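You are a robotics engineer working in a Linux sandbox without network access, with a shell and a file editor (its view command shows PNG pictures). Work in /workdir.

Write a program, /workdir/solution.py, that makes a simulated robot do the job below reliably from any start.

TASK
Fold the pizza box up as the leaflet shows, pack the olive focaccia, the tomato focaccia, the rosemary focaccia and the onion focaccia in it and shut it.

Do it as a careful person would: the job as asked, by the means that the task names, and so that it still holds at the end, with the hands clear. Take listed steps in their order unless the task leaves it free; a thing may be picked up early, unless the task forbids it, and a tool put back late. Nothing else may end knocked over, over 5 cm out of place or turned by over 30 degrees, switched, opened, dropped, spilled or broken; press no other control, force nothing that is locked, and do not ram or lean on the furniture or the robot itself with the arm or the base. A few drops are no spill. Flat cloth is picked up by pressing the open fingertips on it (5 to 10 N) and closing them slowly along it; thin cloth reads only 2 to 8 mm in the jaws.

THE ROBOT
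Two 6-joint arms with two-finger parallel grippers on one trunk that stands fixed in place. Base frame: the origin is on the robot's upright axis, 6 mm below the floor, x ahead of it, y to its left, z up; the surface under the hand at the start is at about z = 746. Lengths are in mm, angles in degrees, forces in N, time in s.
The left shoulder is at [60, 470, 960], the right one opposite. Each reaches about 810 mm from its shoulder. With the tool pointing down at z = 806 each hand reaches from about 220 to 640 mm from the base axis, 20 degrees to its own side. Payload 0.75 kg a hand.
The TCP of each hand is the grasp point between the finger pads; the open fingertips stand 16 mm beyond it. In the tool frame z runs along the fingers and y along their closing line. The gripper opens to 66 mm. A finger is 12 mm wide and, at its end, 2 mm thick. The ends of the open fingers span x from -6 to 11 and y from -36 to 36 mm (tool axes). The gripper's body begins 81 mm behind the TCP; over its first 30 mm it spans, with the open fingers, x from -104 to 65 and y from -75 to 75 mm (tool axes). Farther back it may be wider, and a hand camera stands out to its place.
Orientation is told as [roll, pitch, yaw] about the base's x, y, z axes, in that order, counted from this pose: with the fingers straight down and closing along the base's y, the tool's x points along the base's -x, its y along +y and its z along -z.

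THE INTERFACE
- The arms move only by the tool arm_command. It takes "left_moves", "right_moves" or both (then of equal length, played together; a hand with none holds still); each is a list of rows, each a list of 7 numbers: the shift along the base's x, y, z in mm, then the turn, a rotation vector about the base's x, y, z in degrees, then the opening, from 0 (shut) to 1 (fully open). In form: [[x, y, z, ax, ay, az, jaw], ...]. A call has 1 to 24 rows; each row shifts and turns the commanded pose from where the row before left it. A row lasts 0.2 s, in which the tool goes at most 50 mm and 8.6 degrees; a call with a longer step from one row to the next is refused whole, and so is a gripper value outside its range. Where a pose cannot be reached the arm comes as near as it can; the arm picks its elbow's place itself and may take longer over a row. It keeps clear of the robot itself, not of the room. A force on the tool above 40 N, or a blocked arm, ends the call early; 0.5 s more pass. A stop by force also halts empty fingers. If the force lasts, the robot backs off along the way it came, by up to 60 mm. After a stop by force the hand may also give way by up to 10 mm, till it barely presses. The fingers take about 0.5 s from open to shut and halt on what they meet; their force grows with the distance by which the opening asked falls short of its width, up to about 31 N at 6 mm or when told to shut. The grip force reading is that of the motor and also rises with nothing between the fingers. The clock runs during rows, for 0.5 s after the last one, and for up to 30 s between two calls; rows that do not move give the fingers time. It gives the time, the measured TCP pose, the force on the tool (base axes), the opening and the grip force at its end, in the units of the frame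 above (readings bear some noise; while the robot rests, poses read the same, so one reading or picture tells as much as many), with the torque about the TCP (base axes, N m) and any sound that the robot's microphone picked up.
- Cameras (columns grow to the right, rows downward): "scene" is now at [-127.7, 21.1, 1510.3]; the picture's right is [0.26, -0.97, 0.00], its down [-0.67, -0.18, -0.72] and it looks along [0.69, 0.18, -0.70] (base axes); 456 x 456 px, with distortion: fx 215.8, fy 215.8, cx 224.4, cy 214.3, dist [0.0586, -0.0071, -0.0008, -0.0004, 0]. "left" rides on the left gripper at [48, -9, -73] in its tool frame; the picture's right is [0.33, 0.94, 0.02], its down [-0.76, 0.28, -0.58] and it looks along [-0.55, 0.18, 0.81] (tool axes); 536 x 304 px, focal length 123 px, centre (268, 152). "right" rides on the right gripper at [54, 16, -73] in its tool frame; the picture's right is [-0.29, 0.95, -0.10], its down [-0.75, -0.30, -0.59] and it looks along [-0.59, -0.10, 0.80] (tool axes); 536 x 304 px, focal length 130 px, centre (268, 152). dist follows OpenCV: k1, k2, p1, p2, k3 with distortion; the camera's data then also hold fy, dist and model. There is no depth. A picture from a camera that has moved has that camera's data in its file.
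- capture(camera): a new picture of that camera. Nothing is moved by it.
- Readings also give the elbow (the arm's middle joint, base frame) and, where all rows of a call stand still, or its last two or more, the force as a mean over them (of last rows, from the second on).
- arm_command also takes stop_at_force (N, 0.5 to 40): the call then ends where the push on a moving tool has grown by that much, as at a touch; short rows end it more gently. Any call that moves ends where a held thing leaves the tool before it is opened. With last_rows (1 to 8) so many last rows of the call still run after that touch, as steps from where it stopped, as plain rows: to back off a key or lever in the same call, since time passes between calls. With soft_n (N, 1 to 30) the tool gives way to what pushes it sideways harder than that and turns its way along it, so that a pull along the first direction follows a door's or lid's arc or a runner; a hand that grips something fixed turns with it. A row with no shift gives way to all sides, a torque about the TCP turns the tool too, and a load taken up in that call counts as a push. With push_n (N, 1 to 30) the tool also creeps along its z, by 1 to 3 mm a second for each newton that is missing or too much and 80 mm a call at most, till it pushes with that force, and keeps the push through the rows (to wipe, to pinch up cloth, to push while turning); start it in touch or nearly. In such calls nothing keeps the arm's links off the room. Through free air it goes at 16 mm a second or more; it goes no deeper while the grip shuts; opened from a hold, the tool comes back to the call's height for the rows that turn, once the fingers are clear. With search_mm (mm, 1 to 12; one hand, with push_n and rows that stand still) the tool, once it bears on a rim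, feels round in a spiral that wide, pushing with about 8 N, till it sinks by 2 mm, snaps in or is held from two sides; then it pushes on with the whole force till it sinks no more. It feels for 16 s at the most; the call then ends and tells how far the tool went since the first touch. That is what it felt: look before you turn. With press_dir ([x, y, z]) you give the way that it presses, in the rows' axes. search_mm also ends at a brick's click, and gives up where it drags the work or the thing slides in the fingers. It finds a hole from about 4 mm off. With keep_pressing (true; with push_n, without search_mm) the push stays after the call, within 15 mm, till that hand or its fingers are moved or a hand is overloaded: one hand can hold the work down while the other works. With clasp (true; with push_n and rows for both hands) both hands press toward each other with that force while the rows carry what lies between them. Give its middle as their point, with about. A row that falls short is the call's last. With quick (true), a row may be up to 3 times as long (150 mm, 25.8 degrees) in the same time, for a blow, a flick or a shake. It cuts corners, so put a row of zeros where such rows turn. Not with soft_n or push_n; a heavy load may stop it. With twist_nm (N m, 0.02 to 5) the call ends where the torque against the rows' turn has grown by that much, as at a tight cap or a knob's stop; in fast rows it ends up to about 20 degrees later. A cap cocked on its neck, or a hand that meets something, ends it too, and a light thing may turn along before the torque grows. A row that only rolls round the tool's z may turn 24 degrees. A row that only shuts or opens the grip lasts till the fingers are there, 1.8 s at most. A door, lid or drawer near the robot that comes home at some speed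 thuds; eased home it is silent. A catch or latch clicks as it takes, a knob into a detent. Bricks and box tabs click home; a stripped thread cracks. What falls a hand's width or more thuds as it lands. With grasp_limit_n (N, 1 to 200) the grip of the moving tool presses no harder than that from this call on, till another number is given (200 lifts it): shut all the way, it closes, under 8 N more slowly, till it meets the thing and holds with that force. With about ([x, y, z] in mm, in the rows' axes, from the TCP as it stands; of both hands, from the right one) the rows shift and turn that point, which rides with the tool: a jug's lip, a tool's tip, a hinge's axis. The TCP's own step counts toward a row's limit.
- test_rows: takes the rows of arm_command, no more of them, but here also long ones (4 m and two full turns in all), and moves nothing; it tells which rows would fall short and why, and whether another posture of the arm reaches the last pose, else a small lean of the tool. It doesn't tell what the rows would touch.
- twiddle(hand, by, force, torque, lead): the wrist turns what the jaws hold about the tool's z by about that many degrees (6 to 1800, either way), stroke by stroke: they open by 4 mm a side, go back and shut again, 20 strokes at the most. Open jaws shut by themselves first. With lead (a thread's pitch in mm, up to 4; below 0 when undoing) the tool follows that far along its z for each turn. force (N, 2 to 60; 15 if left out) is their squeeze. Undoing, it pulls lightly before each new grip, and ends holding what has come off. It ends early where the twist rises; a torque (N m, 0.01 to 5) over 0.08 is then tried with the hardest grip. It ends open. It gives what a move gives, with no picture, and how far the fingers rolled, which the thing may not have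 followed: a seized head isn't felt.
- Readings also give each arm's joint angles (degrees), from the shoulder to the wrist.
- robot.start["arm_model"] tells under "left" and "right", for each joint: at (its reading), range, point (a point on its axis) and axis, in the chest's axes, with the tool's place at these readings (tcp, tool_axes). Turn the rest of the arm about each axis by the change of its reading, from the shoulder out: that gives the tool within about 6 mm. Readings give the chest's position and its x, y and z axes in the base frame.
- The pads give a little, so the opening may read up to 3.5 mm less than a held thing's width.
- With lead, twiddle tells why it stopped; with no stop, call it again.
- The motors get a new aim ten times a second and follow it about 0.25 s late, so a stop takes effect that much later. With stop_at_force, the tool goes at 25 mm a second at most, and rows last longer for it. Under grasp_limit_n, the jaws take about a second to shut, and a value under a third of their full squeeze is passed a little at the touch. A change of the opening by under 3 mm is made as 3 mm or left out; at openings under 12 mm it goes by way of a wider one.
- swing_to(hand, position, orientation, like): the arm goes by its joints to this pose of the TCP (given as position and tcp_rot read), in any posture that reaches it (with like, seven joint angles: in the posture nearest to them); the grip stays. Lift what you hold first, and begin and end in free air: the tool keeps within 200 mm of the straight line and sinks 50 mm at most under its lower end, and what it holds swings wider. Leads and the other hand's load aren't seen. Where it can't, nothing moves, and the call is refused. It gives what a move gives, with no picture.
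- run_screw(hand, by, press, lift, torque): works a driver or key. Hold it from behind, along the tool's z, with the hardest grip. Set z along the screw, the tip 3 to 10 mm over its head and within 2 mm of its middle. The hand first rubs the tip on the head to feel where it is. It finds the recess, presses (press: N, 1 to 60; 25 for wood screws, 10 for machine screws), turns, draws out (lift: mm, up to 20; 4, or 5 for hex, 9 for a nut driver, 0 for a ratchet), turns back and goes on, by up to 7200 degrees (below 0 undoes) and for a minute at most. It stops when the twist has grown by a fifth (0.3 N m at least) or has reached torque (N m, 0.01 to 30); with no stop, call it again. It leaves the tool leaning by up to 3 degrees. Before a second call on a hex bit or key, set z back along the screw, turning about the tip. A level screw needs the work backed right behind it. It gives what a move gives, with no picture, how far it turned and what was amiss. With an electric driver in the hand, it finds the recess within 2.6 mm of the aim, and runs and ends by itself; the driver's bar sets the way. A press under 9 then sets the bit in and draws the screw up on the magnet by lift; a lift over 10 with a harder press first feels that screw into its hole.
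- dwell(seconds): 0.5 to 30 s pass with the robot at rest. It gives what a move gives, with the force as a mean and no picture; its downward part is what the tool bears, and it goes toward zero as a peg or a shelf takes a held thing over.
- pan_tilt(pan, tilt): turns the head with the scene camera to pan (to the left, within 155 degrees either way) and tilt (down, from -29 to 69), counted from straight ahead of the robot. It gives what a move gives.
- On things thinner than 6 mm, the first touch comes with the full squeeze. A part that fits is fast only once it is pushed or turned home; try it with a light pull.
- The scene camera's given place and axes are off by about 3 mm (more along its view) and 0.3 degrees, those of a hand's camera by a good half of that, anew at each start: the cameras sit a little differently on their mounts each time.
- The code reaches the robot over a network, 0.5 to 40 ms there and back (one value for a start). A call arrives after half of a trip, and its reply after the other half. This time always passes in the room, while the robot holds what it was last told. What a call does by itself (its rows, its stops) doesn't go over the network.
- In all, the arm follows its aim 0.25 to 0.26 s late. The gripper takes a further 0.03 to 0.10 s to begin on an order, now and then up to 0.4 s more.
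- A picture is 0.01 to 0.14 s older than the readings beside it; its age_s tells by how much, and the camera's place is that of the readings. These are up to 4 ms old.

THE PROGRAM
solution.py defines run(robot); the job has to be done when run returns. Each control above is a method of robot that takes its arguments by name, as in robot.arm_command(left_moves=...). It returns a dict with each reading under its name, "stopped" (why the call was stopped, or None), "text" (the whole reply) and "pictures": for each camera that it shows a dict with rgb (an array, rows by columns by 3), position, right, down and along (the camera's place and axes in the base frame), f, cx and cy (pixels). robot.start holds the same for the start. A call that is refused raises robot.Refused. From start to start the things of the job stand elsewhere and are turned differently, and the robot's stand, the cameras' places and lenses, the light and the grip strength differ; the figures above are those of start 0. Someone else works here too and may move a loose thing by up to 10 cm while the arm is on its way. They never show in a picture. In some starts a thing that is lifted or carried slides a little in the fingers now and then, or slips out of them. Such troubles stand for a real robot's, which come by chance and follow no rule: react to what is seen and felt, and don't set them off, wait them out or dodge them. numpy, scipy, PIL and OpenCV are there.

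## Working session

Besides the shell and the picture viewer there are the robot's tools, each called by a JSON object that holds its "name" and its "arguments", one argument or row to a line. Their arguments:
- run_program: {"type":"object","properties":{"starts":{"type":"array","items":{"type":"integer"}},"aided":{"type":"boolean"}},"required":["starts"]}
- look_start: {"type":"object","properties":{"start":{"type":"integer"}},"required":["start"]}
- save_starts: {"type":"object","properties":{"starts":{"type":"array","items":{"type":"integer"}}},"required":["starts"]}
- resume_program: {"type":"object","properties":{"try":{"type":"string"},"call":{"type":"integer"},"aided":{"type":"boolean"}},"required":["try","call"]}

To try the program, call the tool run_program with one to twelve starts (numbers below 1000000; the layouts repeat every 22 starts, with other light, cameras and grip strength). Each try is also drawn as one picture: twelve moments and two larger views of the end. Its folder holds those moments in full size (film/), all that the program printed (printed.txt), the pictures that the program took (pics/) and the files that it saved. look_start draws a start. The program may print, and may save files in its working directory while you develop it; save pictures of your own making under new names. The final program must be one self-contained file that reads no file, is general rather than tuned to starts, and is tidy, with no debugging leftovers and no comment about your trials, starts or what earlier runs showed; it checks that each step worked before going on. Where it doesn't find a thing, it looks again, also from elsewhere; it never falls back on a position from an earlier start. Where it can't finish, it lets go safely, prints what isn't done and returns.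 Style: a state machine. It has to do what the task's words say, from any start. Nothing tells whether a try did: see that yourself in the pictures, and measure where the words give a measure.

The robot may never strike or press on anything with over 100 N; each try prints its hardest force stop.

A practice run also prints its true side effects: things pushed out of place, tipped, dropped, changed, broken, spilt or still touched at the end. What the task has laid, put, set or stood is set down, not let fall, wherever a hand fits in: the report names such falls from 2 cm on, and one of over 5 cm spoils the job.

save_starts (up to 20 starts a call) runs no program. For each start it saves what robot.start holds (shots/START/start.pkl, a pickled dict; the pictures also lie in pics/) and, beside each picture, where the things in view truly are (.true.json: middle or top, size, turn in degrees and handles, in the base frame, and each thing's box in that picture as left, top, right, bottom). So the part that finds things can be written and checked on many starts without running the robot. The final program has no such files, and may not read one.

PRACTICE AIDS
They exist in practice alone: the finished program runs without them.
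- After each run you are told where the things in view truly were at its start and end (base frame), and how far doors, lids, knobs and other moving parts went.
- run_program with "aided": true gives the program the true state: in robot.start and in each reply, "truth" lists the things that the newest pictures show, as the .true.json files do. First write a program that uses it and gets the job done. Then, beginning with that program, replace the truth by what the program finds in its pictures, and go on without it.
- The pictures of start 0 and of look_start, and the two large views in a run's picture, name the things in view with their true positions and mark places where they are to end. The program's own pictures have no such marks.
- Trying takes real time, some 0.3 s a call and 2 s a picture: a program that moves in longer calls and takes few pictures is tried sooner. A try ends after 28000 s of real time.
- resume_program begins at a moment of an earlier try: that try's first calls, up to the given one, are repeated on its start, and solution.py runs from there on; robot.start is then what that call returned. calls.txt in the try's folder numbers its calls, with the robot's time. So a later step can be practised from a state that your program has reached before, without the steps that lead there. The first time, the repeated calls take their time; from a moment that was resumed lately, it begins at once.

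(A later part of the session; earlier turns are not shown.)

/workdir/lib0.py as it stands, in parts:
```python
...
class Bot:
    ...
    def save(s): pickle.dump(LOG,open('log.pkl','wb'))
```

View /workdir/pics/m.png

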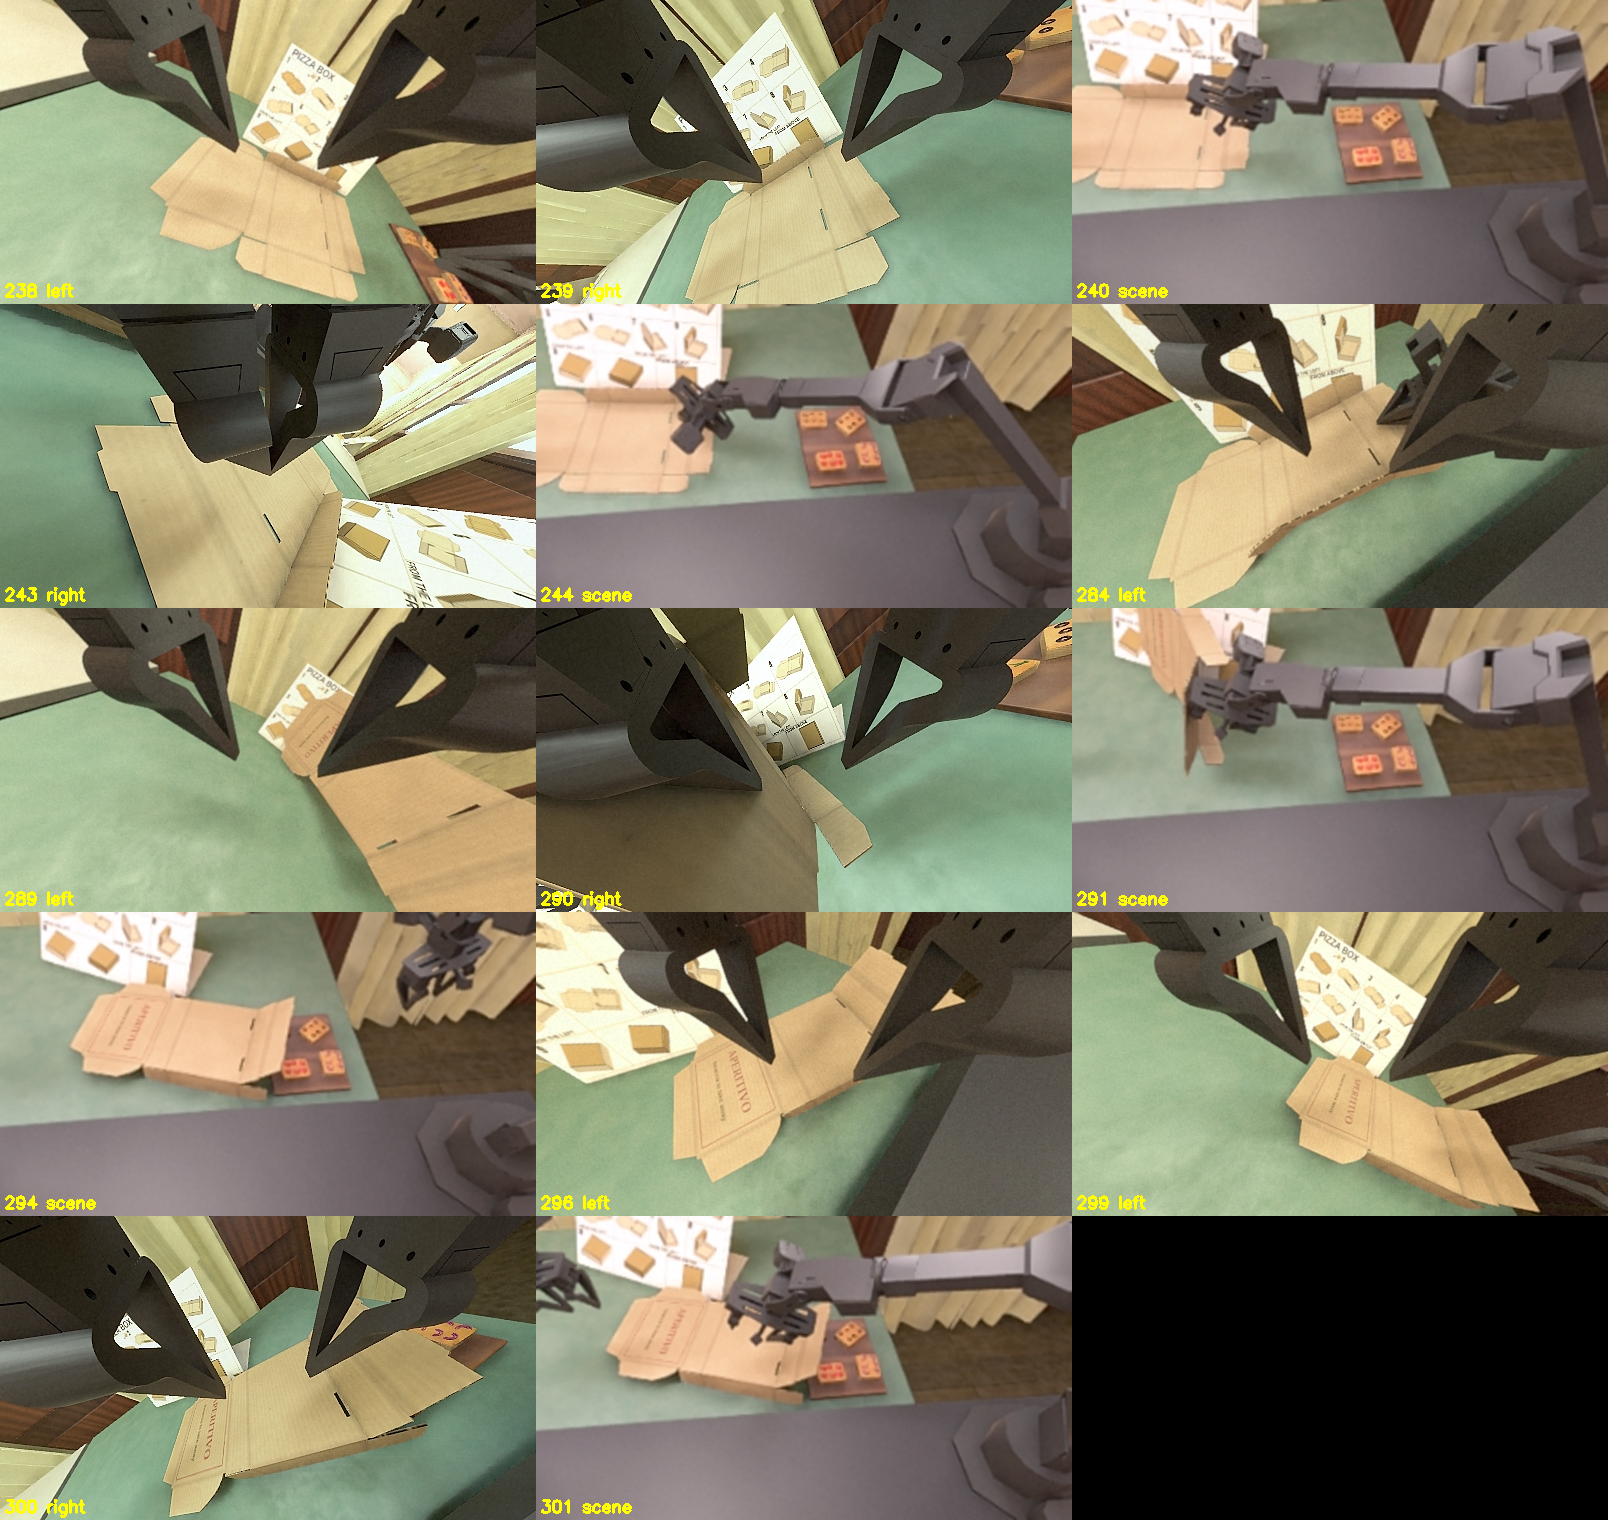

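```bash
cd /workdir && cat runs/115_start147/printed.txt; sed -n 225,300p runs/115_start147/calls.txt | cut -c1-220; ls runs/115_start147/film
```

```text
Starting over with raising the near side because the finger slipped off the near side.
Starting over with folding in the near front ear because the left hand missed the card.
Starting over with folding in the near front ear because the box was not recognised.
Starting over with folding in the near front ear because the box was not recognised.
Starting over with folding in the near front ear because the box was not recognised.
Starting over with folding in the near front ear because the box was not recognised.
Stopped because the box was not recognised. Not done: folding in the near front ear, folding in the far front ear, creasing the front wall, bending up the inner wall, rolling the front wall over, folding in the far back ear, folding in the near back ear, raising the back wall, folding in the far wing, folding in the near wing, folding in the flap, packing the focaccias, shutting the lid.
225 447.1 s arm_command
226 447.9 s arm_command
227 449.4 s arm_command
228 450.3 s arm_command
229 451.2 s arm_command
230 452.2 s arm_command
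231 453.3 s arm_command
232 454.3 s arm_command
233 455.4 s arm_command
234 456.5 s arm_command
235 457.9 s arm_command
236 459.2 s arm_command
237 460.6 s arm_command
238 462.5 s arm_command
239 464.4 s arm_command
240 466.8 s arm_command
241 468.5 s arm_command
242 470.2 s arm_command
243 472.0 s arm_command
244 473.9 s arm_command
245 475.4 s arm_command
246 477.2 s arm_command
247 480.7 s dwell
248 485.1 s arm_command
249 489.9 s arm_command
250 495.3 s arm_command
251 495.3 s capture
252 498.4 s arm_command
253 504.4 s arm_command
254 507.0 s arm_command
255 507.0 s capture
256 507.0 s capture
257 507.1 s capture
258 517.1 s arm_command
259 517.8 s arm_command
260 517.8 s capture
261 523.7 s arm_command
262 523.8 s capture
263 526.8 s arm_command
264 531.9 s arm_command
265 531.9 s capture
266 531.9 s capture
267 532.0 s capture
268 541.2 s arm_command
269 546.8 s arm_command
270 546.9 s capture
271 546.9 s capture
272 549.5 s arm_command
273 550.3 s arm_command
274 551.8 s arm_command
275 552.5 s arm_command
276 553.5 s arm_command
277 556.8 s arm_command
278 556.8 s capture
279 556.9 s capture
280 556.9 s capture
281 565.1 s arm_command
282 570.5 s arm_command
283 570.5 s capture
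284 575.5 s arm_command
285 579.1 s arm_command
286 579.1 s capture
287 579.2 s capture
288 579.2 s capture
289 588.0 s arm_command
290 588.0 s capture
291 592.2 s arm_command
292 592.2 s capture
293 595.2 s arm_command
294 600.2 s arm_command
295 600.3 s capture
296 600.3 s capture
297 600.3 s capture
298 609.7 s arm_command
299 609.8 s capture
300 611.1 s arm_command
00_0s.png
01_78s.png
02_170s.png
03_255s.png
04_417s.png
05_532s.png
06_610s.png
07_661s.png
08_723s.png
09_755s.png
10_780s.png
11_803s.png
```

```bash
cd /workdir && wc -l src/*.py && cat src/j_skills.py
```

```text
   105 src/a_head.py
   108 src/b_kin.py
   219 src/c_arms.py
   123 src/d_box.py
   233 src/e_sight.py
   151 src/f_room.py
   166 src/g_strokes.py
   124 src/h_plan.py
   207 src/i_worker.py
   556 src/j_skills.py
    82 src/m_job.py
   110 src/x_dev.py
  2184 total


# ---------------------------------------------------------------- working the card

class Folder(Worker):
    """Holds, shifts, folds, packs and shuts the box."""

    def land(self, hand, pose, jaw, clear=60.0):
        """Comes down on a surface expected at pose; returns the force reading from before the touch."""
        arms, arm = self.arms, self.arms[hand]
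        self.approach(hand, raised(pose, clear), jaw)
        arms.reach(hand, raised(pose, 16), speed=18)
        idle, lag, depth = arm.force, min(0, arm.lag()[2]), np.clip(8 / arm.stiffness()[2, 2], 1.8, 3)
        for drop in [16 + depth] + 5 * [depth + 1]:
            arms.nudge(hand, -drop * EZ, speed=4)
            if lag - arm.lag()[2] > depth:
                note('landed', hand, dz=arm.tip()[2] - apply(pose, TIP)[2])
                return idle
        raise Trouble(f"the {hand} hand found nothing under it")

    def pressing_pose(self, hand, spots, avoid, places=()):
        """The easiest way to put the shut fingertips on one of the spots of the box and to stay there as it goes to places."""
        spots = np.array([[*spot, CARD / 2] for spot in spots])
        walls = self.box.balls()
        walls = walls[walls[:, 2] > self.box.pose[2, 3] + 12]
        options = []
        for rank, spot in enumerate(spots):
            R, costs = attitudes(hand, apply(self.box.pose, spot))
            poses = np.array([tip_at(apply(place, spot), R) for place in (self.box.pose, *places)])
            costs += self.crowding(hand, poses, 0, avoid).max(0) + 2 * excess(14 - gap(hull(hand, poses[0], 0), walls)) + 3 * rank
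            options.append((costs.min(), poses[0, costs.argmin()]))
        return min(options, key=lambda option: option[0])[1]

    def propping_pose(self, side, avoid):
        """The easiest way to press the left fingertips on the base so that their flank keeps a side from tipping in."""
        out = PANELS[side].out
        R, costs = attitudes("left", apply(self.box.pose, 85 * out))
        flanks = apply(frame(self.box.pose[:3, :3].T @ R), FINGERS)
        overhang = np.where(flanks[..., 2] < SIDE_HEIGHT - 2, flanks @ out, 0).max(1)
        poses = tip_at(apply(self.box.pose, (107 - overhang[:, None]) * out + 32 * EY + CARD / 2 * EZ), R)
        costs += 4 * excess(abs(overhang - 30) - 13) + cramp(gap(hull("left", poses)[:, 14:], self.box.balls()))
        return poses[(costs + self.crowding("left", poses, 0, avoid)).argmin()]

    def hold(self, hand, pose, force):
        """Presses the box on the table."""
        arms, idle = self.arms, self.land(hand, pose, 0, 70)
        arms.move(hand, raised(arms[hand].pose, -1), push=-force * EZ)
        arms.bear(hand, -force * EZ, idle)
        note('held', hand)

    def let_go(self, *hands, up=70.0):
        arms = self.arms
        arms.play({h: arms.steps(h, [raised(arms[h].pose, height) for height in (2, up)], push=ZERO, speed=12) for h in hands})
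        self.busy -= set(hands)

    def withdraw(self):
        """Takes the load off both hands, opens them and backs them out of the work one after the other."""
        arms = self.arms
        arms.play({h: arms.steps(h, [arms[h].pose], push=ZERO) for h in SIDE})
        for hand in SIDE:
            arm = arms[hand]
            if hand in self.busy:
                self.busy.remove(hand)
                arms.move(hand, jaw=min(1, arm.width / OPENING + 0.25))
                arms.move(hand, drawn_back(arm.goal, 50), raised(drawn_back(arm.goal, 70), 30), speed=8)

    def shifting_path(self, target):
        """Places of the box on its way to a target, round the things in between."""
        shares = np.linspace(0, 1, 9)
        straight = np.array([blend(self.box.pose, target, s) for s in shares])
        bows = np.array(list(itertools.product((0, -25, -50, -80, 25), (0, 25, 50, -25), [0])))
        paths = frame(p=bows[:, None] * np.sin(np.pi * shares)[:, None]) @ straight
        rims = apply(paths, apply(inverse(self.box.pose), self.box.balls()[:, :3]))
        costs = cramp(self.room.gap(np.insert(rims, 3, 5, -1))) + excess(BODY_FRONT + 10 - rims[..., 0].min(-1))
        return paths[(costs.max(1) + np.linalg.norm(bows, axis=1) / 5).argmin(), 1:]

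    def shove(self, path):
        """Moves the fingertips of both hands in step, so that the blank under them passes through a row of places."""
        arms = self.arms
        tracks = {h: apply(np.array([self.box.pose, *path]) @ inverse(self.box.pose) @ arms[h].goal, TIP) for h in SIDE}
        far = max(np.linalg.norm(np.diff(track, axis=0), axis=1).sum() for track in tracks.values())
        shares, knots = np.linspace(0, 1, int(far / 9) + 3)[1:], np.linspace(0, 1, len(path) + 1)
        arms.play({h: [(tip_at(place, arms[h].goal[:3, :3]), 0.0, arms[h].push) for place in interp1d(knots, track, axis=0)(shares)]
                   for h, track in tracks.items()})
        self.box = Box(path[-1], self.box.angle)

    def drag(self, target):
        """Slides the flat blank over the table with a fingertip of each hand on it."""
        arms = self.arms
        spots = {"right": [(0, -110), (-50, -110), (-50, -160)], "left": [(0, 190), (0, 240), (-50, 200), (50, 240)]}
        for hand in spots:
            avoid = self.other_arm(hand)[:None if self.busy else 0]
            self.land(hand, self.pressing_pose(hand, spots[hand], avoid, [target]), 0, 70)
            arms.move(hand, raised(arms[hand].pose, -5), push=-4 * EZ)
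        self.shove(self.shifting_path(target))
        self.box = self.glance(SIDE)
        with contextlib.suppress(Trouble):
            self.shove(target[None])
        self.let_go(*SIDE)

    def hold_front(self):
        """Takes the finished front wall between the right fingers."""
        if "right" not in self.busy:
            grip = self.easiest("right", [front_grip(self.box, lean) for lean in GRIP_LEANS], lambda pose: [pose])
            self.approach("right", drawn_back(grip, 55), 0.6)
            self.arms.reach("right", grip, speed=15)
            self.arms.move("right", jaw=0)
            if not 5 < self.arms["right"].width < 14:
                raise Trouble("the front wall is not between the fingers")
            self.arms.move("right", push=-8 * EZ)

    def release_front(self):
        if "right" in self.busy:
            self.arms.move("right", self.arms["right"].pose, jaw=0.5, push=ZERO)
            self.let_go("right")

    def slide(self, target):
        """Slides the box over the table by a standing side."""
        self.release_front()
        arms, box = self.arms, self.box
        moves, options = self.shifting_path(target) @ inverse(box.pose), []
        ends = [end for name, end in ENDS.items() if box.angle[f"{name} side"] > 60]
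        for hand, end, along, pitch, lean, flip in itertools.product(SIDE, ends, (-35, 0, 35), (0, 15, 30), (6, -6), (0, 180)):
            grip = side_grip(box, end, along, -SIDE[hand] * pitch, lean) @ frame(rz(flip))
            cost = effort(self.room, hand, np.array([grip, *moves @ grip]), 0.7) + cramp(gap(hull(hand, grip)[14:], box.balls()))
            options.append((cost + pitch / 15 + abs(along) / 30 - lean / 3 + abs(joints_for(hand, grip)[5]) / 60, hand, grip))
        _, hand, grip = min(options, key=lambda option: option[0])
        self.park(OTHER[hand])
        self.approach(hand, raised(grip, 50), 0.7)
        arms.reach(hand, grip, speed=15)
        arms.pinch(hand)
        note('side grip', hand, cost=_)
        arms.reach(hand, *moves @ arms[hand].pose, speed=12)
        self.box = Box(target, box.angle)
        arms.move(hand, jaw=0.6)
        self.let_go(hand)

    def pry(self, name, top=50):
        """Presses a pad against the edge of a flat side and takes it up by friction, so that it stays off the table.

        Returns the crease as it was felt, and the angle reached."""
        arms, box, arm, holder = self.arms, self.box, self.arms["left"], self.arms["right"]
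        out, crease, length = PANELS[name].out, PANELS[name].crease + PRYING_SPOT, SIDE_HEIGHT
        lifting = 156 * CREASE_MOMENT / length
        squeeze, held = 3 * lifting, holder.push

        def felt():
            return apply(inverse(box.pose), arm.tip(prying_tool(name)[1]))

        def go(place, push, speed=3):
            arms.play({"left": arms.steps("left", [prying_pose(box, name, place)], push=box.way(push), speed=speed),
                       "right": arms.steps("right", [], push=held + box.way(-0.7 * (push @ out) * out))})

        self.land("left", prying_pose(box, name, crease + (length + 10) * out - CARD / 2 * EZ), 1)
        crease[2] = felt()[2]
        for before, height in ((12, 5), (9, 2.6), (6.5, 1.4), (3.5, 0.8)):
            go(crease + (length + before) * out + height * EZ, ZERO, 2)
            note(f'glide {(felt()-crease)@out-length:.1f} {felt()[2]-crease[2]:.1f}', 'left')
            if 5 < before < 10:
                arm.learn()
        anchor = holder.tip()
        for share in (0.4, 0.5, 0.6, 0.7, 0.8):
            reach = (felt() - crease) @ out
            go(crease + reach * out, -share * squeeze * out - EZ)
            note(f'glide {(felt()-crease)@out-length:.1f} {felt()[2]-crease[2]:.1f}', 'left')
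            if share > 0.4 and reach - (felt() - crease) @ out < 0.7:
                break
        go(crease + (felt() - crease) @ out * out, -squeeze * out - EZ)
        crease[:2] = (felt() - length * out)[:2]
        note(f'edge {felt()[2]-crease[2]:.1f}', 'left', crease=crease)
        lead, radius, reached = 1.5, length, 0.0
        for angle in np.array([0.15, 0.4, 0.7, 1]) * top:
            ray, across = out * cosd(angle) + EZ * sind(angle), EZ * cosd(angle) - out * sind(angle)
            go(crease + radius * ray + lead * across, lifting * min(1, angle / 16) * across - squeeze * ray, length / 16)
            off = felt() - crease
            note(f'pry {angle:.0f} {off@ray-length:.0f},{off@across:.0f}', 'left')
            if np.hypot(off @ out, off[2]) < length - 14 or box.way(ray) @ arm.force < 0.3 * squeeze:
                break
            reached = atan2d(off[2], off @ out)
            lead, radius = np.clip(lead - 0.6 * off @ across, -3, 8), min(radius, off @ ray + 3)
        go(crease + (length + 12) * out + (off[2] + 8) * EZ, ZERO, 7)
        return crease + CARD / 2 * EZ + (holder.tip() - anchor) @ box.way(out) * out, reached

    def fold_side(self, name, over=152):
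        arms, box, out = self.arms, self.box, PANELS[name].out
        crease, start = PANELS[name].crease + PRYING_SPOT, box.angle[name] - 3
        work = np.vstack([sweep("left", [side_stroke(box, name, crease, a)[0] for a in (46, 90, over)]),
                          [[*apply(box.pose, 90 * out + [0, y, 20]), 10] for y in (-90, -125)]])
        self.hold("right", self.pressing_pose("right", [(-45 * out[0], -96), (-22 * out[0], -104), (0, -112)], work), 27)
        if start < 12:
            crease, reached = self.pry(name)
            note(f'reached {reached:.0f}', 'right')
            if reached < 28:
                raise Trouble(f"the finger slipped off the {name}")
            start = 0.6 * reached - 8
        stroke = functools.partial(side_stroke, box, name, crease)
        outside = frame(p=box.way(12 * out)) @ stroke(start)[0]
        if "left" not in self.busy:
            self.approach("left", raised(outside, 60), 1)
        arms.move("left", outside, speed=8)
        angles = [start] + [a for a in (50, 70, 90, 112, 134, over, over) if a > start]
        arms.follow("left", [[stroke(t) for t in (a, (a + b) / 2, b)] for a, b in zip(angles, angles[1:])])
        arms.wait(3)
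        back = [stroke(t)[0] for t in (over, 120, 100, 82, 66)]
        arms.move("left", *back, raised(back[-1], 25), push=ZERO, speed=7)
        self.let_go(*SIDE)

    def ear_stroke(self, hand, name):
        """Maps the angle of an ear to the easiest pose of the hand that pushes it."""
        avoid = self.other_arm(hand)[:None if OTHER[hand] in self.busy else 0]
        options, costs = attitudes(hand, apply(self.box.pose, PANELS[name].crease))
        poses = np.array([[ear_pose(self.box, name, R, *at) for at in ((0, 14), (90, 0), (155, 0))] for R in options])
        return functools.partial(ear_pose, self.box, name, options[(costs + self.crowding(hand, poses, 0, avoid).max(1)).argmin()])

    def fold_ear(self, hand, name, over):
        arms, pose_at, start = self.arms, self.ear_stroke(hand, name), self.box.angle[name]
        self.approach(hand, raised(pose_at(start, 14), 45), 0)
        arms.reach(hand, pose_at(start, 14), speed=15)
        arms.move(hand, *map(pose_at, np.linspace(start, over, 12)), speed=7)
        arms.settle(hand, tries=1)
        arms.wait(3)
        note('ear', hand, peek=1)
        arms.move(hand, *map(pose_at, np.linspace(over, 75, 6)), raised(pose_at(75), 45), speed=10)
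        self.busy.remove(hand)

    def fold_front_ear(self, name):
        work = sweep("right", map(self.ear_stroke("right", name), (0, 60, 155)))
        self.hold("left", self.propping_pose(PANELS[name].parent, work), 19)
        self.fold_ear("right", name, 156)
        self.let_go("left")

    def fold_back_ear(self, name):
        self.hold_front()
        self.fold_ear("left", name, 168)

    def crease_front(self, _, top=72):
        arms = self.arms
        poses = np.array([[tipping_stroke(self.box, end, angle)[0] for angle in (0, top)] for end in (1, -1)])
        costs = effort(self.room, "left", poses) + lid_cramp(self.box.pose, poses[:, 1])
        stroke = functools.partial(tipping_stroke, self.box, 1 if costs[0] < costs[1] + 3 else -1)
        self.hold("right", self.pressing_pose("right", [(0, -99)], sweep("left", [stroke(0)[0], stroke(top)[0]])), 19)
        self.approach("left", raised(stroke(0)[0], 50), 1)
        arms.reach("left", stroke(0)[0], speed=15)
        arms.pinch("left", 18)
        note('grip', 'left')
        arms.follow("left", legs(stroke, np.linspace(0, top, 4)), 8, 4)
        arms.wait(2)
        note('top', 'right', peek=1)
        arms.move("right", arms["right"].pose, push=-6 * EZ)
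        arms.move("left", *[stroke(a)[0] for a in np.linspace(top, 0.6 * top - 6, 4)], push=ZERO, speed=10)
        self.let_go("right", up=30)
        arms.nudge("right", self.box.way([0, -60, 110]))
        arms.move("left", *[stroke(a)[0] for a in np.linspace(0.6 * top - 6, 0, 4)], speed=10)
        arms.move("left", jaw=1, grasp_limit_n=200)
        self.let_go("left")

    def hook_inner(self, _, low=10, top=135):
        """Bends the top crease while the front wall is pinned down, so that no other crease gives way."""
        arms, box, front = self.arms, self.box, self.box.angle["front"]
        start = front + box.angle["top"] + box.angle["inner"]
< truncated lines 274-279 >
...e('ready', hand, peek=1)
        arms.play({"left": arms.steps("left", [pinning_pose(box, low)], push=box.way(-14 * ray_at(low + 90)), speed=3),
                   "right": arms.chain("right", [stroke(start + 18)], 3)})
        note('pinned', 'left', peek=1)
        arms.follow("right", legs(stroke, np.linspace(start + 18, top, 4)), most=6,
                    after=lambda: arms.move("left", push=box.way(-12 * ray_at(low + 90))))
        arms.wait(3)
        note('hook', 'right', peek=1)
        arms.move("right", *[stroke(slope)[0] for slope in (110, 85, 65)], push=ZERO, speed=10)
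        arms.play({h: arms.steps(h, [drawn_back(raised(arms[h].pose, 20), 55)], push=ZERO, speed=12) for h in SIDE})
        self.busy.clear()

    def roll_inner(self, _, upright=84):
        arms, box, start = self.arms, self.box, self.box.angle["front"]
        if arms.heard_click:
            return
        leans = self.easiest("right", ROLL_LEANS, functools.partial(rolling_poses, box))
        stroke, before = functools.partial(rolling_stroke, box, leans), rolling_poses(box, leans)[0]
        work = sweep("right", [stroke(upright, slope)[0] for slope in (0, 235)])
        self.hold("left", self.pressing_pose("left", [(0, 35), (-30, 40), (0, 50)], work), 18)
        self.approach("right", drawn_back(before, 60), 1)
        arms.reach("right", before, speed=15)
        arms.follow("right", legs(stroke, np.linspace(start, upright, 4)), most=6)
        for slopes in ([122, 122, 150, 168, 182, 135], [135, 165, 186, 205, 222, 238]):
            arms.follow("right", legs(functools.partial(stroke, upright), slopes), most=7)
        self.latch_front(leans[0])
        arms.move("right", front_grip(box, leans[0]), push=-4 * EZ)
        self.let_go("left")
        self.release_front()

    def latch_front(self, lean):
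        """Squeezes the rolled wall while lifting its tabs over the base, then strokes them down into their slots."""
        arms, arm = self.arms, self.arms["right"]
        arms.follow("right", [[(front_grip(self.box, lean, 28, 0, height), 28 / OPENING, -4 * EZ)] for height in (13, 8)], 3, 7)
        for rock in (3, -6, 10, -6, 13, -7) + 6 * (16, -8):
            arms.move("right", front_grip(self.box, lean, min(arm.width, 20), rock, 8), jaw=0, push=ZERO, speed=3)
            note('rock', 'right', peek=1)
            if arms.heard_click:
                return
        raise Trouble("the tabs did not click into their slots")

    def raise_back(self, _):
        self.hold_front()
        arms, grip, pose_at = self.arms, self.arms["right"].goal, functools.partial(raising_pose, self.box)
        nod = about(turn(self.box.way(13 * EX)), apply(self.box.pose, PANELS["front"].crease))
        self.approach("left", frame(p=self.box.way(45 * EY)) @ drawn_back(pose_at(8), 45), 1)
        arms.move("right", nod @ grip, push=-3 * EZ, speed=3)
        note('nod', 'right', peek=1)
        arms.reach("left", pose_at(8), speed=15)
        arms.move("right", grip, push=-8 * EZ, speed=3)
        arms.move("left", *map(pose_at, np.linspace(8, 103, 12)), speed=18)
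        arms.wait(2)
        note('up', 'left', peek=1)
        arms.move("left", *map(pose_at, np.linspace(103, 40, 8)), drawn_back(pose_at(40), 50), speed=18)
        self.busy.remove("left")

    def twist_rim(self, name, over=124):
        """Grips a wing or the flap and turns it over."""
        arms, start, grip = self.arms, self.box.angle[name], functools.partial(twisting_pose, self.box, name)
        self.approach("left", drawn_back(grip(start), 70), 1)
        arms.reach("left", grip(start), speed=20)
        arms.pinch("left")
        note('pinch', 'left')
        arms.move("left", *map(grip, np.linspace(start, over, 9)), speed=10)
        arms.wait(3)
        note('twisted', 'left', peek=1)
        arms.move("left", *map(grip, np.linspace(over, 72, 4)), speed=10)
        arms.move("left", jaw=0.3)
        arms.move("left", drawn_back(grip(72), 70))
        self.busy.remove("left")

    def flatten_wing(self, name):
        """Squeezes a standing wing flat against the lid, so that it springs back only to upright."""
        arms, jaws = self.arms, functools.partial(flattening_pose, self.box, name)
        astride = jaws(30, 14, below=7)
        entry = [drawn_back(jaws(30, 14, below=below), back) for below, back in ((19, 100), (15, 65), (8, 35))]
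        self.approach("left", entry[0], 1)
        arms.reach("left", *entry, astride, jaws(41, 30), speed=12)
        arms.move("left", jaws(41, 63), speed=6)
        for twist, inward, jaw in ((33, 60, 0.55), (24, 54, 0.28), (6, 46, 0)):
            arms.move("left", jaws(twist, inward, jaw), jaw=jaw, speed=4)
            note('squeeze', 'left')
        arms.wait(3)
        note('flat', 'left', peek=1)
        flat = arms["left"].width < 14
        arms.move("left", jaws(20, 40), jaw=1, speed=8)
        arms.move("left", astride, *entry[::-1], speed=20)
        self.busy.remove("left")
        if not flat:
            raise Trouble(f"the {name} did not fold flat")

    def fold_wing(self, name):
        self.hold_front()
        if self.box.angle[name] < 55:
            self.twist_rim(name)
            self.box = self.box.folded({name: 69})
        self.flatten_wing(name)

    def fold_flap(self, _):
        self.hold_front()
        self.twist_rim("flap")

    def grips(self, piece, slot):
        """The easiest grip on a focaccia, and the pose that then sets it in its slot."""
        picks = [(piece_grip(piece @ frame(rz(end)), pitch, roll), pitch, abs(roll) / 1.5 + abs(pitch) / 10)
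                 for end in (0, 180) for pitch in range(-15, 26, 5) for roll in (0, 6, -6, 12, -12)]
        poses, pitches, costs = map(np.array, zip(*picks))
        leans = np.array(slot_pitches(slot))
        drops = np.array([piece_grip(slot_pose(self.box, slot), lean) for lean in leans])
        total = (costs + unease("right", poses))[:, None] + unease("right", drops) + (pitches[:, None] - leans) ** 2 / 25
        pick, drop = np.unravel_index(total.argmin(), total.shape)
        note('grips', pitch=pitches[pick], lean=leans[drop], cost=total.min())
        return poses[pick], raised(drops[drop], 15 * abs(sind(pitches[pick] - leans[drop])))

    def sight(self, piece):
        """Finds a focaccia again in a new view; returns its pose and how far its corners lie from where they were expected."""
        near = [pose for pose, _ in self.pieces_near(piece[:3, 3], 140) if apart(pose, piece) < 32]
        if not near:
            raise Trouble("a focaccia is no longer where it was")
        twins = near[0] @ frame(rz([0, 180]))
        misses = np.linalg.norm(apply(twins - piece, CORNERS * PIECE / 2)[..., :2], axis=-1).max(1)
        note('piece', piece=twins[0], moved=misses.min())
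        return twins[misses.argmin()], misses.min()

    def close_in(self, piece, slot):
        """Comes down over a focaccia until two close views agree; returns the poses that grip it and set it in its slot."""
        for _ in range(4):
            grip, drop = self.grips(piece, slot)
            hold = inverse(piece) @ grip
            self.travel("right", raised(grip, 85), 0.92)
            piece, miss = self.sight(piece)
            if miss < 20:
                self.arms.reach("right", raised(piece @ hold, 60), raised(piece @ hold, 34), speed=12)
                piece, miss = self.sight(piece)
                if miss < 10:
                    return piece @ hold, drop
        raise Trouble("the views of a focaccia do not agree")

    def pick_up(self, grip):
        """Grips a focaccia gently, easing the fingertips off the board if they drag; returns the pose that sets it back."""
        arms, arm = self.arms, self.arms["right"]
        self.busy.add("right")
        arms.reach("right", raised(grip, 26), speed=8)
        arms.reach("right", grip, speed=8)
        back = arm.pose
        arms.move("right", jaw=0, grasp_limit_n=3.5)
        for _ in range(6):
            arms.wait(0.7)
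            if arm.width < 1.1 * PIECE[1]:
                break
            arms.nudge("right", 3 * EZ)
        note('GRASP', 'right')
        self.check_load()
        return back

    def check_load(self):
        if not 31 < self.arms["right"].width < 52:
            raise Trouble("the focaccia is not between the fingers")

    def set_down(self, pose):
        """Carries the focaccia to where the hand is in a pose, and leaves it there."""
        arms, arm = self.arms, self.arms["right"]
        arms.move("right", raised(arm.goal, 70), speed=12)
        self.check_load()
        self.travel("right", raised(pose, 70), below=12)
        arms.reach("right", raised(pose, 26), speed=12)
        self.check_load()
        arms.reach("right", pose, speed=6)
        note('SET', 'right')
        arms.move("right", jaw=(arm.width + 9) / OPENING)
        arms.move("right", drawn_back(pose, 25), raised(drawn_back(pose, 25), 50), speed=10, grasp_limit_n=200)
        self.busy.remove("right")

    def take_stock(self):
        """Looks into the box. Returns the slots in which a focaccia is seen, and the focaccias that lie in the way."""
        seen, strays = set(), []
        for piece, _ in self.pieces_under(self.box.pose[:3, 3]):
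            place = apply(inverse(self.box.pose), piece[:3, 3])[:2]
            slot = min(SLOTS, key=lambda slot: np.linalg.norm(slot - place))
            if slot in self.filled or (np.abs(place) > np.abs(slot) - 8).all():
                seen.add(slot)
            else:
                strays.append(piece)
        return seen, strays

    def topping_side(self, foot):
        """Looks at one face of a focaccia that stands on edge; returns the direction in which its topping faces."""
        middle = apply(foot, PIECE[1] / 2 * EZ)
        R, costs = attitudes("right", middle)
        views = viewing_pose(middle, R, 200)
        slants = unit(apply(views, CAMERA) - middle) @ foot[:3, 1]
        best = (costs + self.crowding("right", views, 1, self.box.balls()) + 80 * excess(0.6 - abs(slants))).argmin()
        self.travel("right", views[best], 1, below=30)
        face = foot @ frame(rx(-90 * np.sign(slants[best])), PIECE[1] / 2 * EZ)
        return face[:3, 2] if is_topped(self.shoot("right"), face) else -face[:3, 2]

    def tip_over(self, foot):
        """Nudges a focaccia that stands on edge with a rising stroke, so that it comes to lie with its topping up."""
        out, spot = self.topping_side(foot), apply(foot, 36 * EZ)
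        if self.room.inland[cell_of(spot - 55 * out)] < 0:
            raise Trouble("a focaccia stands too near the table's edge to be tipped over")
        R, costs = attitudes("right", spot)
        strokes = np.stack([tip_at(spot + distance * (out - 0.36 * EZ), R) for distance in (29, -22)], 1)
        start, end = strokes[(costs + effort(self.room, "right", strokes, 0) + 40 * excess(R[..., 2] @ out)).argmin()]
        self.travel("right", raised(start, 60), 0, below=30)
        self.arms.reach("right", start, speed=12)
        self.arms.move("right", end, speed=3)
        self.arms.move("right", raised(end, 50))

    def lay_flat(self, spots):
        """Looks at the spots for a focaccia that stands on edge and tips it over; tells whether there was one."""
        for spot in spots:
            foot = self.upright_under(spot, 270)
            foot = foot if foot is None else self.upright_under(foot[:3, 3], 120)
            if foot is not None:
                note('foot', foot=foot)
                self.tip_over(foot)
                return True
        return False

    def next_piece(self):
        """The pose of the focaccia beside the box whose kind is next in turn, or None if none is found."""
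        wanted, spots = list(HUES.values())[min(len(self.filled), len(HUES) - 1):], self.room.search_spots()
        pieces = self.gather(len(wanted), spots)
        for _ in range(3):
            if len(pieces) >= len(wanted) or not self.lay_flat(spots):
                break
            pieces = self.gather(len(wanted), spots)
        if not pieces:
            return None
        note(f'hues {[(100*p.hue).astype(int).tolist() for p in pieces]}')
        return pieces[linear_sum_assignment(cdist(wanted, [piece.hue for piece in pieces], "sqeuclidean"))[1][0]].pose

    def pack(self, _):
        self.release_front()
        for _ in range(2 * len(SLOTS)):
            seen, strays = self.take_stock()
            note(f'PACKED {len(seen)}/{len(self.filled)} {len(strays)}', food=1)
            slot = min(SLOTS, key=lambda slot: (slot in self.filled, slot in seen))
            if slot in self.filled & seen:
                return
            piece = strays[0] if strays else self.next_piece()
            if piece is None:
                break
            grip, drop = self.close_in(piece, slot)
            back = self.pick_up(grip)
            try:
                self.set_down(drop)
            except Trouble:
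                self.check_load()
                self.set_down(back)
                raise
            self.filled.add(slot)
        if len(self.filled | seen) < len(SLOTS):
            raise Trouble("a focaccia was not found")

    def shut_lid(self, _):
        self.release_front()
        arms, box, start = self.arms, self.box, self.box.angle["back"] + self.box.angle["lid"] - 5
        fence, stroke = functools.partial(fence_pose, box), functools.partial(closing_stroke, box)

        def check_lid():
            if np.linalg.norm(arms["left"].force) > 22:
                raise Trouble("the lid is caught on its way")

        def lead(slopes, speed):
            arms.follow("left", legs(stroke, slopes), speed, 4, check_lid)

        self.approach("right", fence(-101.5, -43, 85, 52), 0.4)
        arms.reach("right", fence(-101.5, -43, 46, 52), speed=12)
        arms.move("right", fence(-101.5, -43, 43, 52))
        arms.pinch("right")
        arms.move("right", push=-12 * EZ)
        self.approach("left", drawn_back(stroke(start)[0], 55), 1)
        arms.reach("left", stroke(start)[0], speed=15)
        lead([start, 60, 90, 110, 124, 136], 10)
        arms.move("right", jaw=0.3, push=ZERO)
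        arms.move("right", fence(-101.5, -80, 62, 52), fence(-90, -108, 62, 52), fence(-20, -105, 40), fence(-20, -93, 36), jaw=1, speed=15)
        lead([136, 148, 162], 5)
        arms.reach("right", fence(-20, -108, 44), fence(-20, -108, 74), fence(-20, -98, 73), speed=8)
        tuck = [[(fence(-20, y, z), 1.0, box.way(load * EY))] for y, z, load in ((-84, 68, 3), (-70, 62, 6), (-70, 62, 6))]
        arms.follow("right", tuck, 3, 6)
        lead([162, 170], 4)
        arms.move("right", fence(-20, -100, 62), fence(-20, -100, 40), fence(-20, -92, 36), push=ZERO, speed=10)
        lead([170, 176, 181], 4)
        arms.move("left", push=box.way([0, -3, -16]))
        note('pressed', 'left', peek=1)
        arms.wait(5)
        self.let_go("left", up=110)
        arms.move("right", fence(-20, -105, 40))
        self.let_go("right")
```

```bash
cd /workdir && cat src/i_worker.py && cat src/d_box.py
```

```text
# ---------------------------------------------------------------- getting about and looking

def attitudes(hand, place):
    """Ways for a tool to point down at a place, and their small costs for being unusual."""
    out = atan2d(*(place - shoulder(hand))[1::-1])
    leans = [(0, 0)] + list(itertools.product((12, 24, 35, 44), (-70, -35, 0, 35, 70)))
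    yaw, lean, toward = np.array([(yaw, *lean) for yaw in range(-120, 121, 30) for lean in leans], float).T
    return attitude(out + yaw, lean, out + toward), lean / 8 + abs(yaw) / 60 + abs(toward) / 30


class Worker:
    """Moves the hands through the room and looks at the things in it."""

    def __init__(self, robot):
        self.robot, self.arms = robot, Arms(robot)
        self.mounts = dict.fromkeys(("scene", *SIDE), np.eye(4))
        self.tints = collections.defaultdict(list)
        self.box = Box(frame(p=[380, 120, 745]))
        self.room = None
        self.busy, self.filled = set(), set()

    def other_arm(self, hand):
        return self.arms[OTHER[hand]].balls()

    def crowding(self, hand, poses, jaw, avoid):
        """How awkward poses are, and how near they come to the room and to some balls."""
        return awkwardness(self.room, hand, poses, jaw) + excess(35 - gap(hull(hand, poses, jaw), avoid))

    def easiest(self, hand, options, poses_for):
        return min(options, key=lambda option: effort(self.room, hand, np.array(poses_for(option))) // 3)

    def route(self, hand, pose, below=0.0):
        """A path to a pose over the tops of the box and the other things, with room for a load below the fingertips."""
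        start = self.arms[hand].goal
        way = forward(hand, np.linspace(joints_for(hand, start), joints_for(hand, pose), 11))
        bow = np.sin(np.linspace(0, np.pi, len(way)))[:, None] * [-0.3, SIDE[hand], 0]
        detours = np.array(list(itertools.product(range(0, 260, 20), (0, 60, 120))))
        paths = np.array([frame(p=aside * bow + excess(min(start[2, 3], pose[2, 3]) + lift - way[:, 2:3, 3]) * EZ) @ way
                          for lift, aside in detours])
        balls = hull(hand, paths[:, 1:-1]) - [0, 0, below, 0]
        near = np.minimum(gap(balls, self.box.balls()), (balls[..., 2] - balls[..., 3]).min(-1) - self.box.pose[2, 3])
        near = np.minimum(near, gap(balls, self.other_arm(hand)) - 15)
        near = np.minimum(near, self.room.gap(balls)) if self.room else near
        costs = (3 * excess(20 - near) + unease(hand, paths[:, 1:-1])).max(1) + detours.sum(1) / 30
        return [*paths[costs.argmin()], pose]

    def travel(self, hand, pose, jaw=None, below=0.0, within=4.0):
        if OTHER[hand] not in self.busy and gap(hull(hand, raised(pose, np.array([[0], [90]]))), self.other_arm(hand)).min() < 50:
            self.park(OTHER[hand])
        self.arms.reach(hand, *self.route(hand, pose, below), within=within, jaw=jaw, push=ZERO)

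    def approach(self, hand, pose, jaw):
        """Brings a hand to where its work begins."""
        self.travel(hand, pose, jaw)
        if not self.busy and np.abs(self.glance([hand]).balls() - self.box.balls()).max() > 20:
            raise Trouble("the box has been moved")
        self.busy.add(hand)

    def park(self, *hands):
        poses = {h: frame(attitude(-25 * SIDE[h]), [310, 400 * SIDE[h], self.box.pose[2, 3] + 220]) for h in hands}
        self.arms.play({h: self.arms.steps(h, self.route(h, pose), push=ZERO) for h, pose in poses.items()})

    def shoot(self, camera):
        picture = self.robot.capture(camera=camera)["pictures"][camera]
        shot = Shot(camera, picture, self.arms.arm.get(camera), self.arms.balls(), self.box.pose[2, 3], self.tints[camera])
        shot.pose = shot.pose @ self.mounts[camera]
        note('shot', shot=shot)
        return shot

    def lookout(self, hand):
        """A pose from which a hand's camera overlooks the box."""
        s, yaw = SIDE[hand], self.box.yaw()
        target = apply(self.box.pose, [-25, 20 + 60 * s, 10])
        poses = [viewing_pose(target, attitude(yaw, lean, yaw - s * toward), distance)
                 for lean in (28, 36, 44, 52) for toward in (60, 80) for distance in (300 + 20 * s, 350)]
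        return self.easiest(hand, poses, lambda pose: [pose])

    def varied_views(self, hand, count=9):
        """Poses that show the box to a hand's camera in postures as unlike as can be."""
        poses = []
        for spot in itertools.product((-90, 90), (-130, 50, 230)):
            target = apply(self.box.pose, [*spot, 0])
            out = atan2d(*(target - shoulder(hand))[1::-1])
            poses += [viewing_pose(target, attitude(out + yaw, lean, out + toward), distance) for yaw, lean, toward, distance in
                      itertools.product(range(-120, 121, 40), (8, 32, 55), (-70, 0, 70), (190, 270))]
        poses = np.array(poses)
        balls, q = hull(hand, poses), joints_for(hand, poses)
        good = ((self.crowding(hand, poses, 1, self.other_arm(hand)) < 9) & (np.abs(q[:, 3:] - [0, 65, 0]) < [95, 47, 130]).all(1)
                & (self.room.gap(balls) > 45) & ((balls[..., 2] - balls[..., 3]).min(-1) > self.box.pose[2, 3] + 55))
        poses, q = poses[good], q[good]
        unlike, chosen = cdist(q, q, "seuclidean"), [0]
        for _ in range(count):
            chosen.append(unlike[chosen].min(0).argmax())
        return poses[sorted(chosen[1:], key=lambda n: q[n, 5])]

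    def calibrate(self, scene):
        """Finds the zero errors of the joints and the mounts of the cameras from many views of the flat blank."""
        shots, start = [scene], self.box.pose
        for hand in SIDE:
            for pose in self.varied_views(hand):
                self.travel(hand, pose, below=25, within=20)
                shots.append(self.shoot(hand))
            self.park(hand)

        def model(x):
            errors = dict(zip(SIDE, x[10:].reshape(2, 2, 6)))
            poses = [forward(s.camera, s.q + errors[s.camera][0]) @ s.mount @ nudged(errors[s.camera][1]) for s in shots[1:]]
            return Box(start @ frame(rz(x[3]), x[:3])), [scene.told @ nudged(x[4:10])] + poses

        spread = np.array([10, 10, 7, 3] + [3, 3, 5, 0.3, 0.3, 0.3] + 2 * ([2] * 6 + [1.7] * 3 + [0.2] * 3))
        x, misses = adjust(model, spread, shots, (22, 14, 8, 5, 3, 2))
        note('calibrated', x=x, misses=misses)
        if np.percentile(np.abs(np.concatenate(misses)), 70) > 0.9:
            raise Trouble("the views of the blank do not agree")
        self.box, self.mounts["scene"] = model(x)[0], nudged(x[4:10])
        for hand, (zero, mount) in zip(SIDE, x[10:].reshape(2, 2, 6)):
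            self.arms[hand].zero, self.mounts[hand] = zero, nudged(mount)
            self.arms[hand].goal = forward(hand, self.arms[hand].aim + zero)

    def survey(self):
        """Finds the blank and the things round it and calibrates the arms."""
        self.arms.anchor(*SIDE)
        self.park(*SIDE)
        scene = self.shoot("scene")
        self.box, score = search_table(scene, self.box, range(-180, 180, 4), 400)
        if score < 0.4:
            raise Trouble("the flat blank was not found")
        self.room = Room(scene, self.box)
        self.calibrate(scene)
        self.room = Room(scene, self.box)
        poses = [piece.pose for piece in self.gather(len(HUES), self.room.search_spots()[:2])]
        self.room.furnish(poses if len(poses) >= len(HUES) else None)

    def in_box(self, place):
        return (np.abs(apply(inverse(self.box.pose), place)[:2]) < [80, 60]).all()

    def beside_box(self, shot, place):
        return self.room.inland[cell_of(place)] > -20 and shot.sample(shot.cover(self.box), shot.project(place[None])) < 0.5

    def pieces_near(self, spot, span):
        """The focaccias that the right camera sees round a spot, which is either in the box or beside it."""
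        shot, inside, pieces = self.shoot("right"), self.in_box(spot), []
        for pose in find_pieces(shot, np.r_[spot[:2], self.room.level + (CARD if inside else BOARD) + PIECE[2] / 2], span):
            place, ray = pose[:3, 3], (pose - shot.pose)[:3, 3]
            if self.in_box(place) if inside else self.beside_box(shot, place):
                lower = 0 if inside or self.room.board[cell_of(place)] else BOARD
                pieces.append(Piece(frame(p=-lower / ray[2] * ray) @ pose, topping_hue(shot, pose)))
        return pieces

    def hover(self, spot, hands):
        """Takes the camera of the handiest of some hands over a spot; returns that hand."""
        views = []
        for hand, lean in itertools.product(hands, (-8, -2, 4, 10, 16, 22)):
            out = atan2d(*(spot - shoulder(hand))[1::-1])
            pose = viewing_pose(spot, attitude(out, lean, out), 225)
            views.append((awkwardness(self.room, hand, pose) + lean / 4, hand, pose))
        _, hand, pose = min(views, key=lambda view: view[0])
        self.travel(hand, pose, 1, within=10)
        return hand

    def pieces_under(self, spot):
        self.hover(spot, ["right"])
        return self.pieces_near(spot, 280)

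    def gather(self, count, spots):
        """Looks at one spot after another until so many focaccias are found."""
        pieces = []
        for spot in spots:
            pieces += [new for new in self.pieces_under(spot) if all(apart(new.pose, old.pose) > 35 for old in pieces)]
            if len(pieces) >= count:
                break
        return pieces

    def upright_under(self, spot, span):
        """Takes the right camera over a spot; returns the foot of a focaccia on edge on or next to the board, or None."""
        shot = self.shoot(self.hover(spot, ["right"]))
        foot = find_upright(shot, np.r_[spot[:2], self.room.level + BOARD * self.room.board[cell_of(spot)]], span)
        if foot is None or not self.room.board[cell_of(apply(foot, 35 * CORNERS))].any():
            return None
        return foot if self.beside_box(shot, foot[:3, 3]) else None

    def glance(self, hands, doubtful=None):
        """Measures the box from where the cameras are; where they do not tell, it is as expected."""
        shots = [self.shoot(camera) for camera in (*hands, "scene")]
        box, match = measure(self.box, shots, doubtful or {}, 3)
        note('glance', shots=shots, box=box, match=match, doubtful=doubtful or {}, trust=3)
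        return box if match > SURE_MATCH else self.box

    def look(self, doubtful=None, trust=3):
        """Measures the box with the cameras of the free hands, after a close look at a doubtful panel."""
        free, doubtful = [hand for hand in SIDE if hand not in self.busy], doubtful or {}
        for _ in range(2):
            spots = [apply(self.box.place(name), PANELS[name].outline.mean(0)) for name in doubtful]
            shots = [self.shoot(self.hover(spot, free)) for spot in spots[:1]]
            for hand in sorted(free, key=lambda hand: hand not in [shot.camera for shot in shots]):
                self.arms.move(hand, *self.route(hand, self.lookout(hand)), jaw=1, push=ZERO)
            shots += [self.shoot(camera) for camera in (*free, "scene")]
            box, match = measure(self.box, shots, doubtful, trust)
            note('look', shots=shots, box=box, match=match, doubtful=doubtful, trust=trust)
            if match > GOOD_MATCH:
                self.box = box
                return
            self.park(*free)
            self.box = search_table(self.shoot("scene"), self.box, self.box.yaw() + np.arange(-88, 90, 4), 170)[0]
        raise Trouble("the box was not recognised")
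# ---------------------------------------------------------------- the box

CARD = 3.0
SIDE_REST = 72.0
ENDS = {"far": 1, "near": -1}


def symmetric(half):
    return half + [(-x, y) for x, y in half[::-1]]


def cutting_plan():
    """Each panel of the flat blank: its parent, a point on its crease, its way out from there, its outline."""
    plan = {
        "base": (None, (0, 0), (0, 1), symmetric([(101.5, -81.5), (101.5, 81.5)])),
        "front": ("base", (0, -81.5), (0, -1), symmetric([(100.5, -129.6), (100.5, -81.5)])),
        "top": ("front", (0, -129.6), (0, -1), symmetric([(99.5, -136.4), (99.5, -129.6)])),
        "inner": ("top", (0, -136.4), (0, -1),
                  symmetric([(36, -181.7), (39, -184.8), (73, -184.8), (76, -181.7), (98, -181.7), (99, -136.4)])),
        "back": ("base", (0, 81.5), (0, 1), symmetric([(100.5, 81.5), (100.5, 129.7)])),
        "lid": ("back", (0, 129.7), (0, 1), symmetric([(97, 129.7), (97, 282.5)])),
        "flap": ("lid", (0, 282.5), (0, 1), symmetric([(95, 282.5), (79.3, 322.5)])),
    }
    for end, s in ENDS.items():
        for name, parent, crease, out, outline in (
                ("side", "base", (101.5, 0), (1, 0), [(101.5, -78), (149.8, -78), (149.8, 78), (101.5, 78)]),
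                ("front ear", end + " side", (125, -78.1), (0, -1),
                 [(103, -137), (138.5, -137), (148.3, -118), (148.3, -78.1), (103, -78.1)]),
                ("back ear", end + " side", (125, 78.1), (0, 1),
                 [(103.5, 78.1), (147, 78.1), (147, 114), (136.5, 132.2), (103.5, 132.2)]),
                ("wing", "lid", (97, 206), (1, 0),
                 [(97, 135.5), (104.5, 135.5), (127, 161), (135.5, 179), (135.5, 262.5), (97, 276)])):
            plan[f"{end} {name}"] = (parent, (s * crease[0], crease[1]), (s * out[0], out[1]),
                                     [(s * x, y) for x, y in outline[::s]])
    return {name: Panel(parent, np.array([*crease, 0.0]), np.array([*out, 0.0]), np.c_[outline, np.zeros(len(outline))])
            for name, (parent, crease, out, outline) in plan.items()}


Panel = collections.namedtuple("Panel", "parent crease out outline")
PANELS = cutting_plan()
CREASES, OUTS = (np.array([panel[k] for panel in PANELS.values()]) for k in (1, 2))


def rim_points():
    """Points along the panels' outlines: their panel numbers, places in the flat blank and ways out."""
    found = []
    for number, panel in enumerate(PANELS.values()):
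        corners = panel.outline
        winding = np.sign(np.cross(corners, np.roll(corners, -1, 0))[:, 2].sum())
        for a, b in zip(corners, np.roll(corners, -1, 0)):
            length = np.linalg.norm(b - a)
            found += [(number, a + along * unit(b - a), winding * np.cross(unit(b - a), EZ))
                      for along in np.linspace(3.5, length - 3.5, int(length / 6))]
    return map(np.array, zip(*found))


def panel_chart():
    chart = np.full((700, 700), -1, np.int16)
    for number, panel in enumerate(PANELS.values()):
        cv2.fillPoly(chart, [np.int32(np.rint(panel.outline[:, :2] + 350))], number)
    return chart


RIM_PANEL, RIM, RIM_OUT = rim_points()
PANEL_CHART = panel_chart()


def panel_at(points):
    """Numbers of the panels at points of the flat blank, -1 off it."""
    column, row = np.clip(np.rint(points[:, :2] + 350), 0, 699).astype(int).T
    return PANEL_CHART[row, column]


def carry(places, panels, points):
    """Takes points of the flat blank along with their panels."""
    return np.einsum("nij,nj->ni", places[panels, :3, :3], points) + places[panels, :3, 3]


@functools.lru_cache(4096)
def hinge(name, angle):
    panel = PANELS[name]
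    return about(turn(angle * np.cross(panel.out, EZ)), panel.crease)


class Box:
    """Where the box is and how far each crease is folded. Its y points to the lid."""

    def __init__(self, pose, angle=None):
        self.pose = pose
        self.angle = dict(dict.fromkeys(PANELS, 0.0), **(angle or {}))

    def folded(self, angles):
        return Box(self.pose, dict(self.angle, **angles))

    def places(self):
        """For each panel, the motion that takes it from the flat blank to where it is."""
        places = {None: self.pose}
        for name, panel in PANELS.items():
            places[name] = places[panel.parent] @ hinge(name, float(self.angle[name]))
        del places[None]
        return places

    def place(self, name):
        return self.places()[name]

    def springy(self):
        """The panels that may have given way since they were folded."""
        if self.angle["inner"] < 60:
            return [name for name in ("far side", "near side", "front", "top") if self.angle[name] > 5]
        return ["back", "lid"] * bool(self.angle["back"] > 5)

    def yaw(self):
        return atan2d(*self.pose[1::-1, 0])

    def way(self, vector):
        return self.pose[:3, :3] @ np.asarray(vector, float)

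    def balls(self):
        """Balls along the rims of the panels."""
        points = carry(np.array(list(self.places().values())), RIM_PANEL[::2], RIM[::2])
        return np.c_[points, np.full(len(points), CARD / 2)]
```

```bash
cd /workdir && python3 -c "
from PIL import Image
import numpy as np
d='runs/115_start147/pics/'
def g(n,box=None,s=3):
    im=Image.open(d+n+'.png').convert('RGB')
    if 'scene' not in n: im=im.rotate(180)
    if box: im=im.crop(box)
    a=(255*(np.array(im)/255.)**.6).astype('uint8')
    return Image.fromarray(a).resize((800,500),Image.BICUBIC)
ims=[g('284_left',(180,20,420,170)),g('290_right',(60,20,400,290)),g('291_scene',(120,140,260,228)),g('243_right',(120,80,420,268))]
o=Image.new('RGB',(1600,1000))
for i,m in enumerate(ims): o.paste(m,(800*(i%2),500*(i//2)))
o.save('pics/m.png')
"
```

```text
(no output)
```

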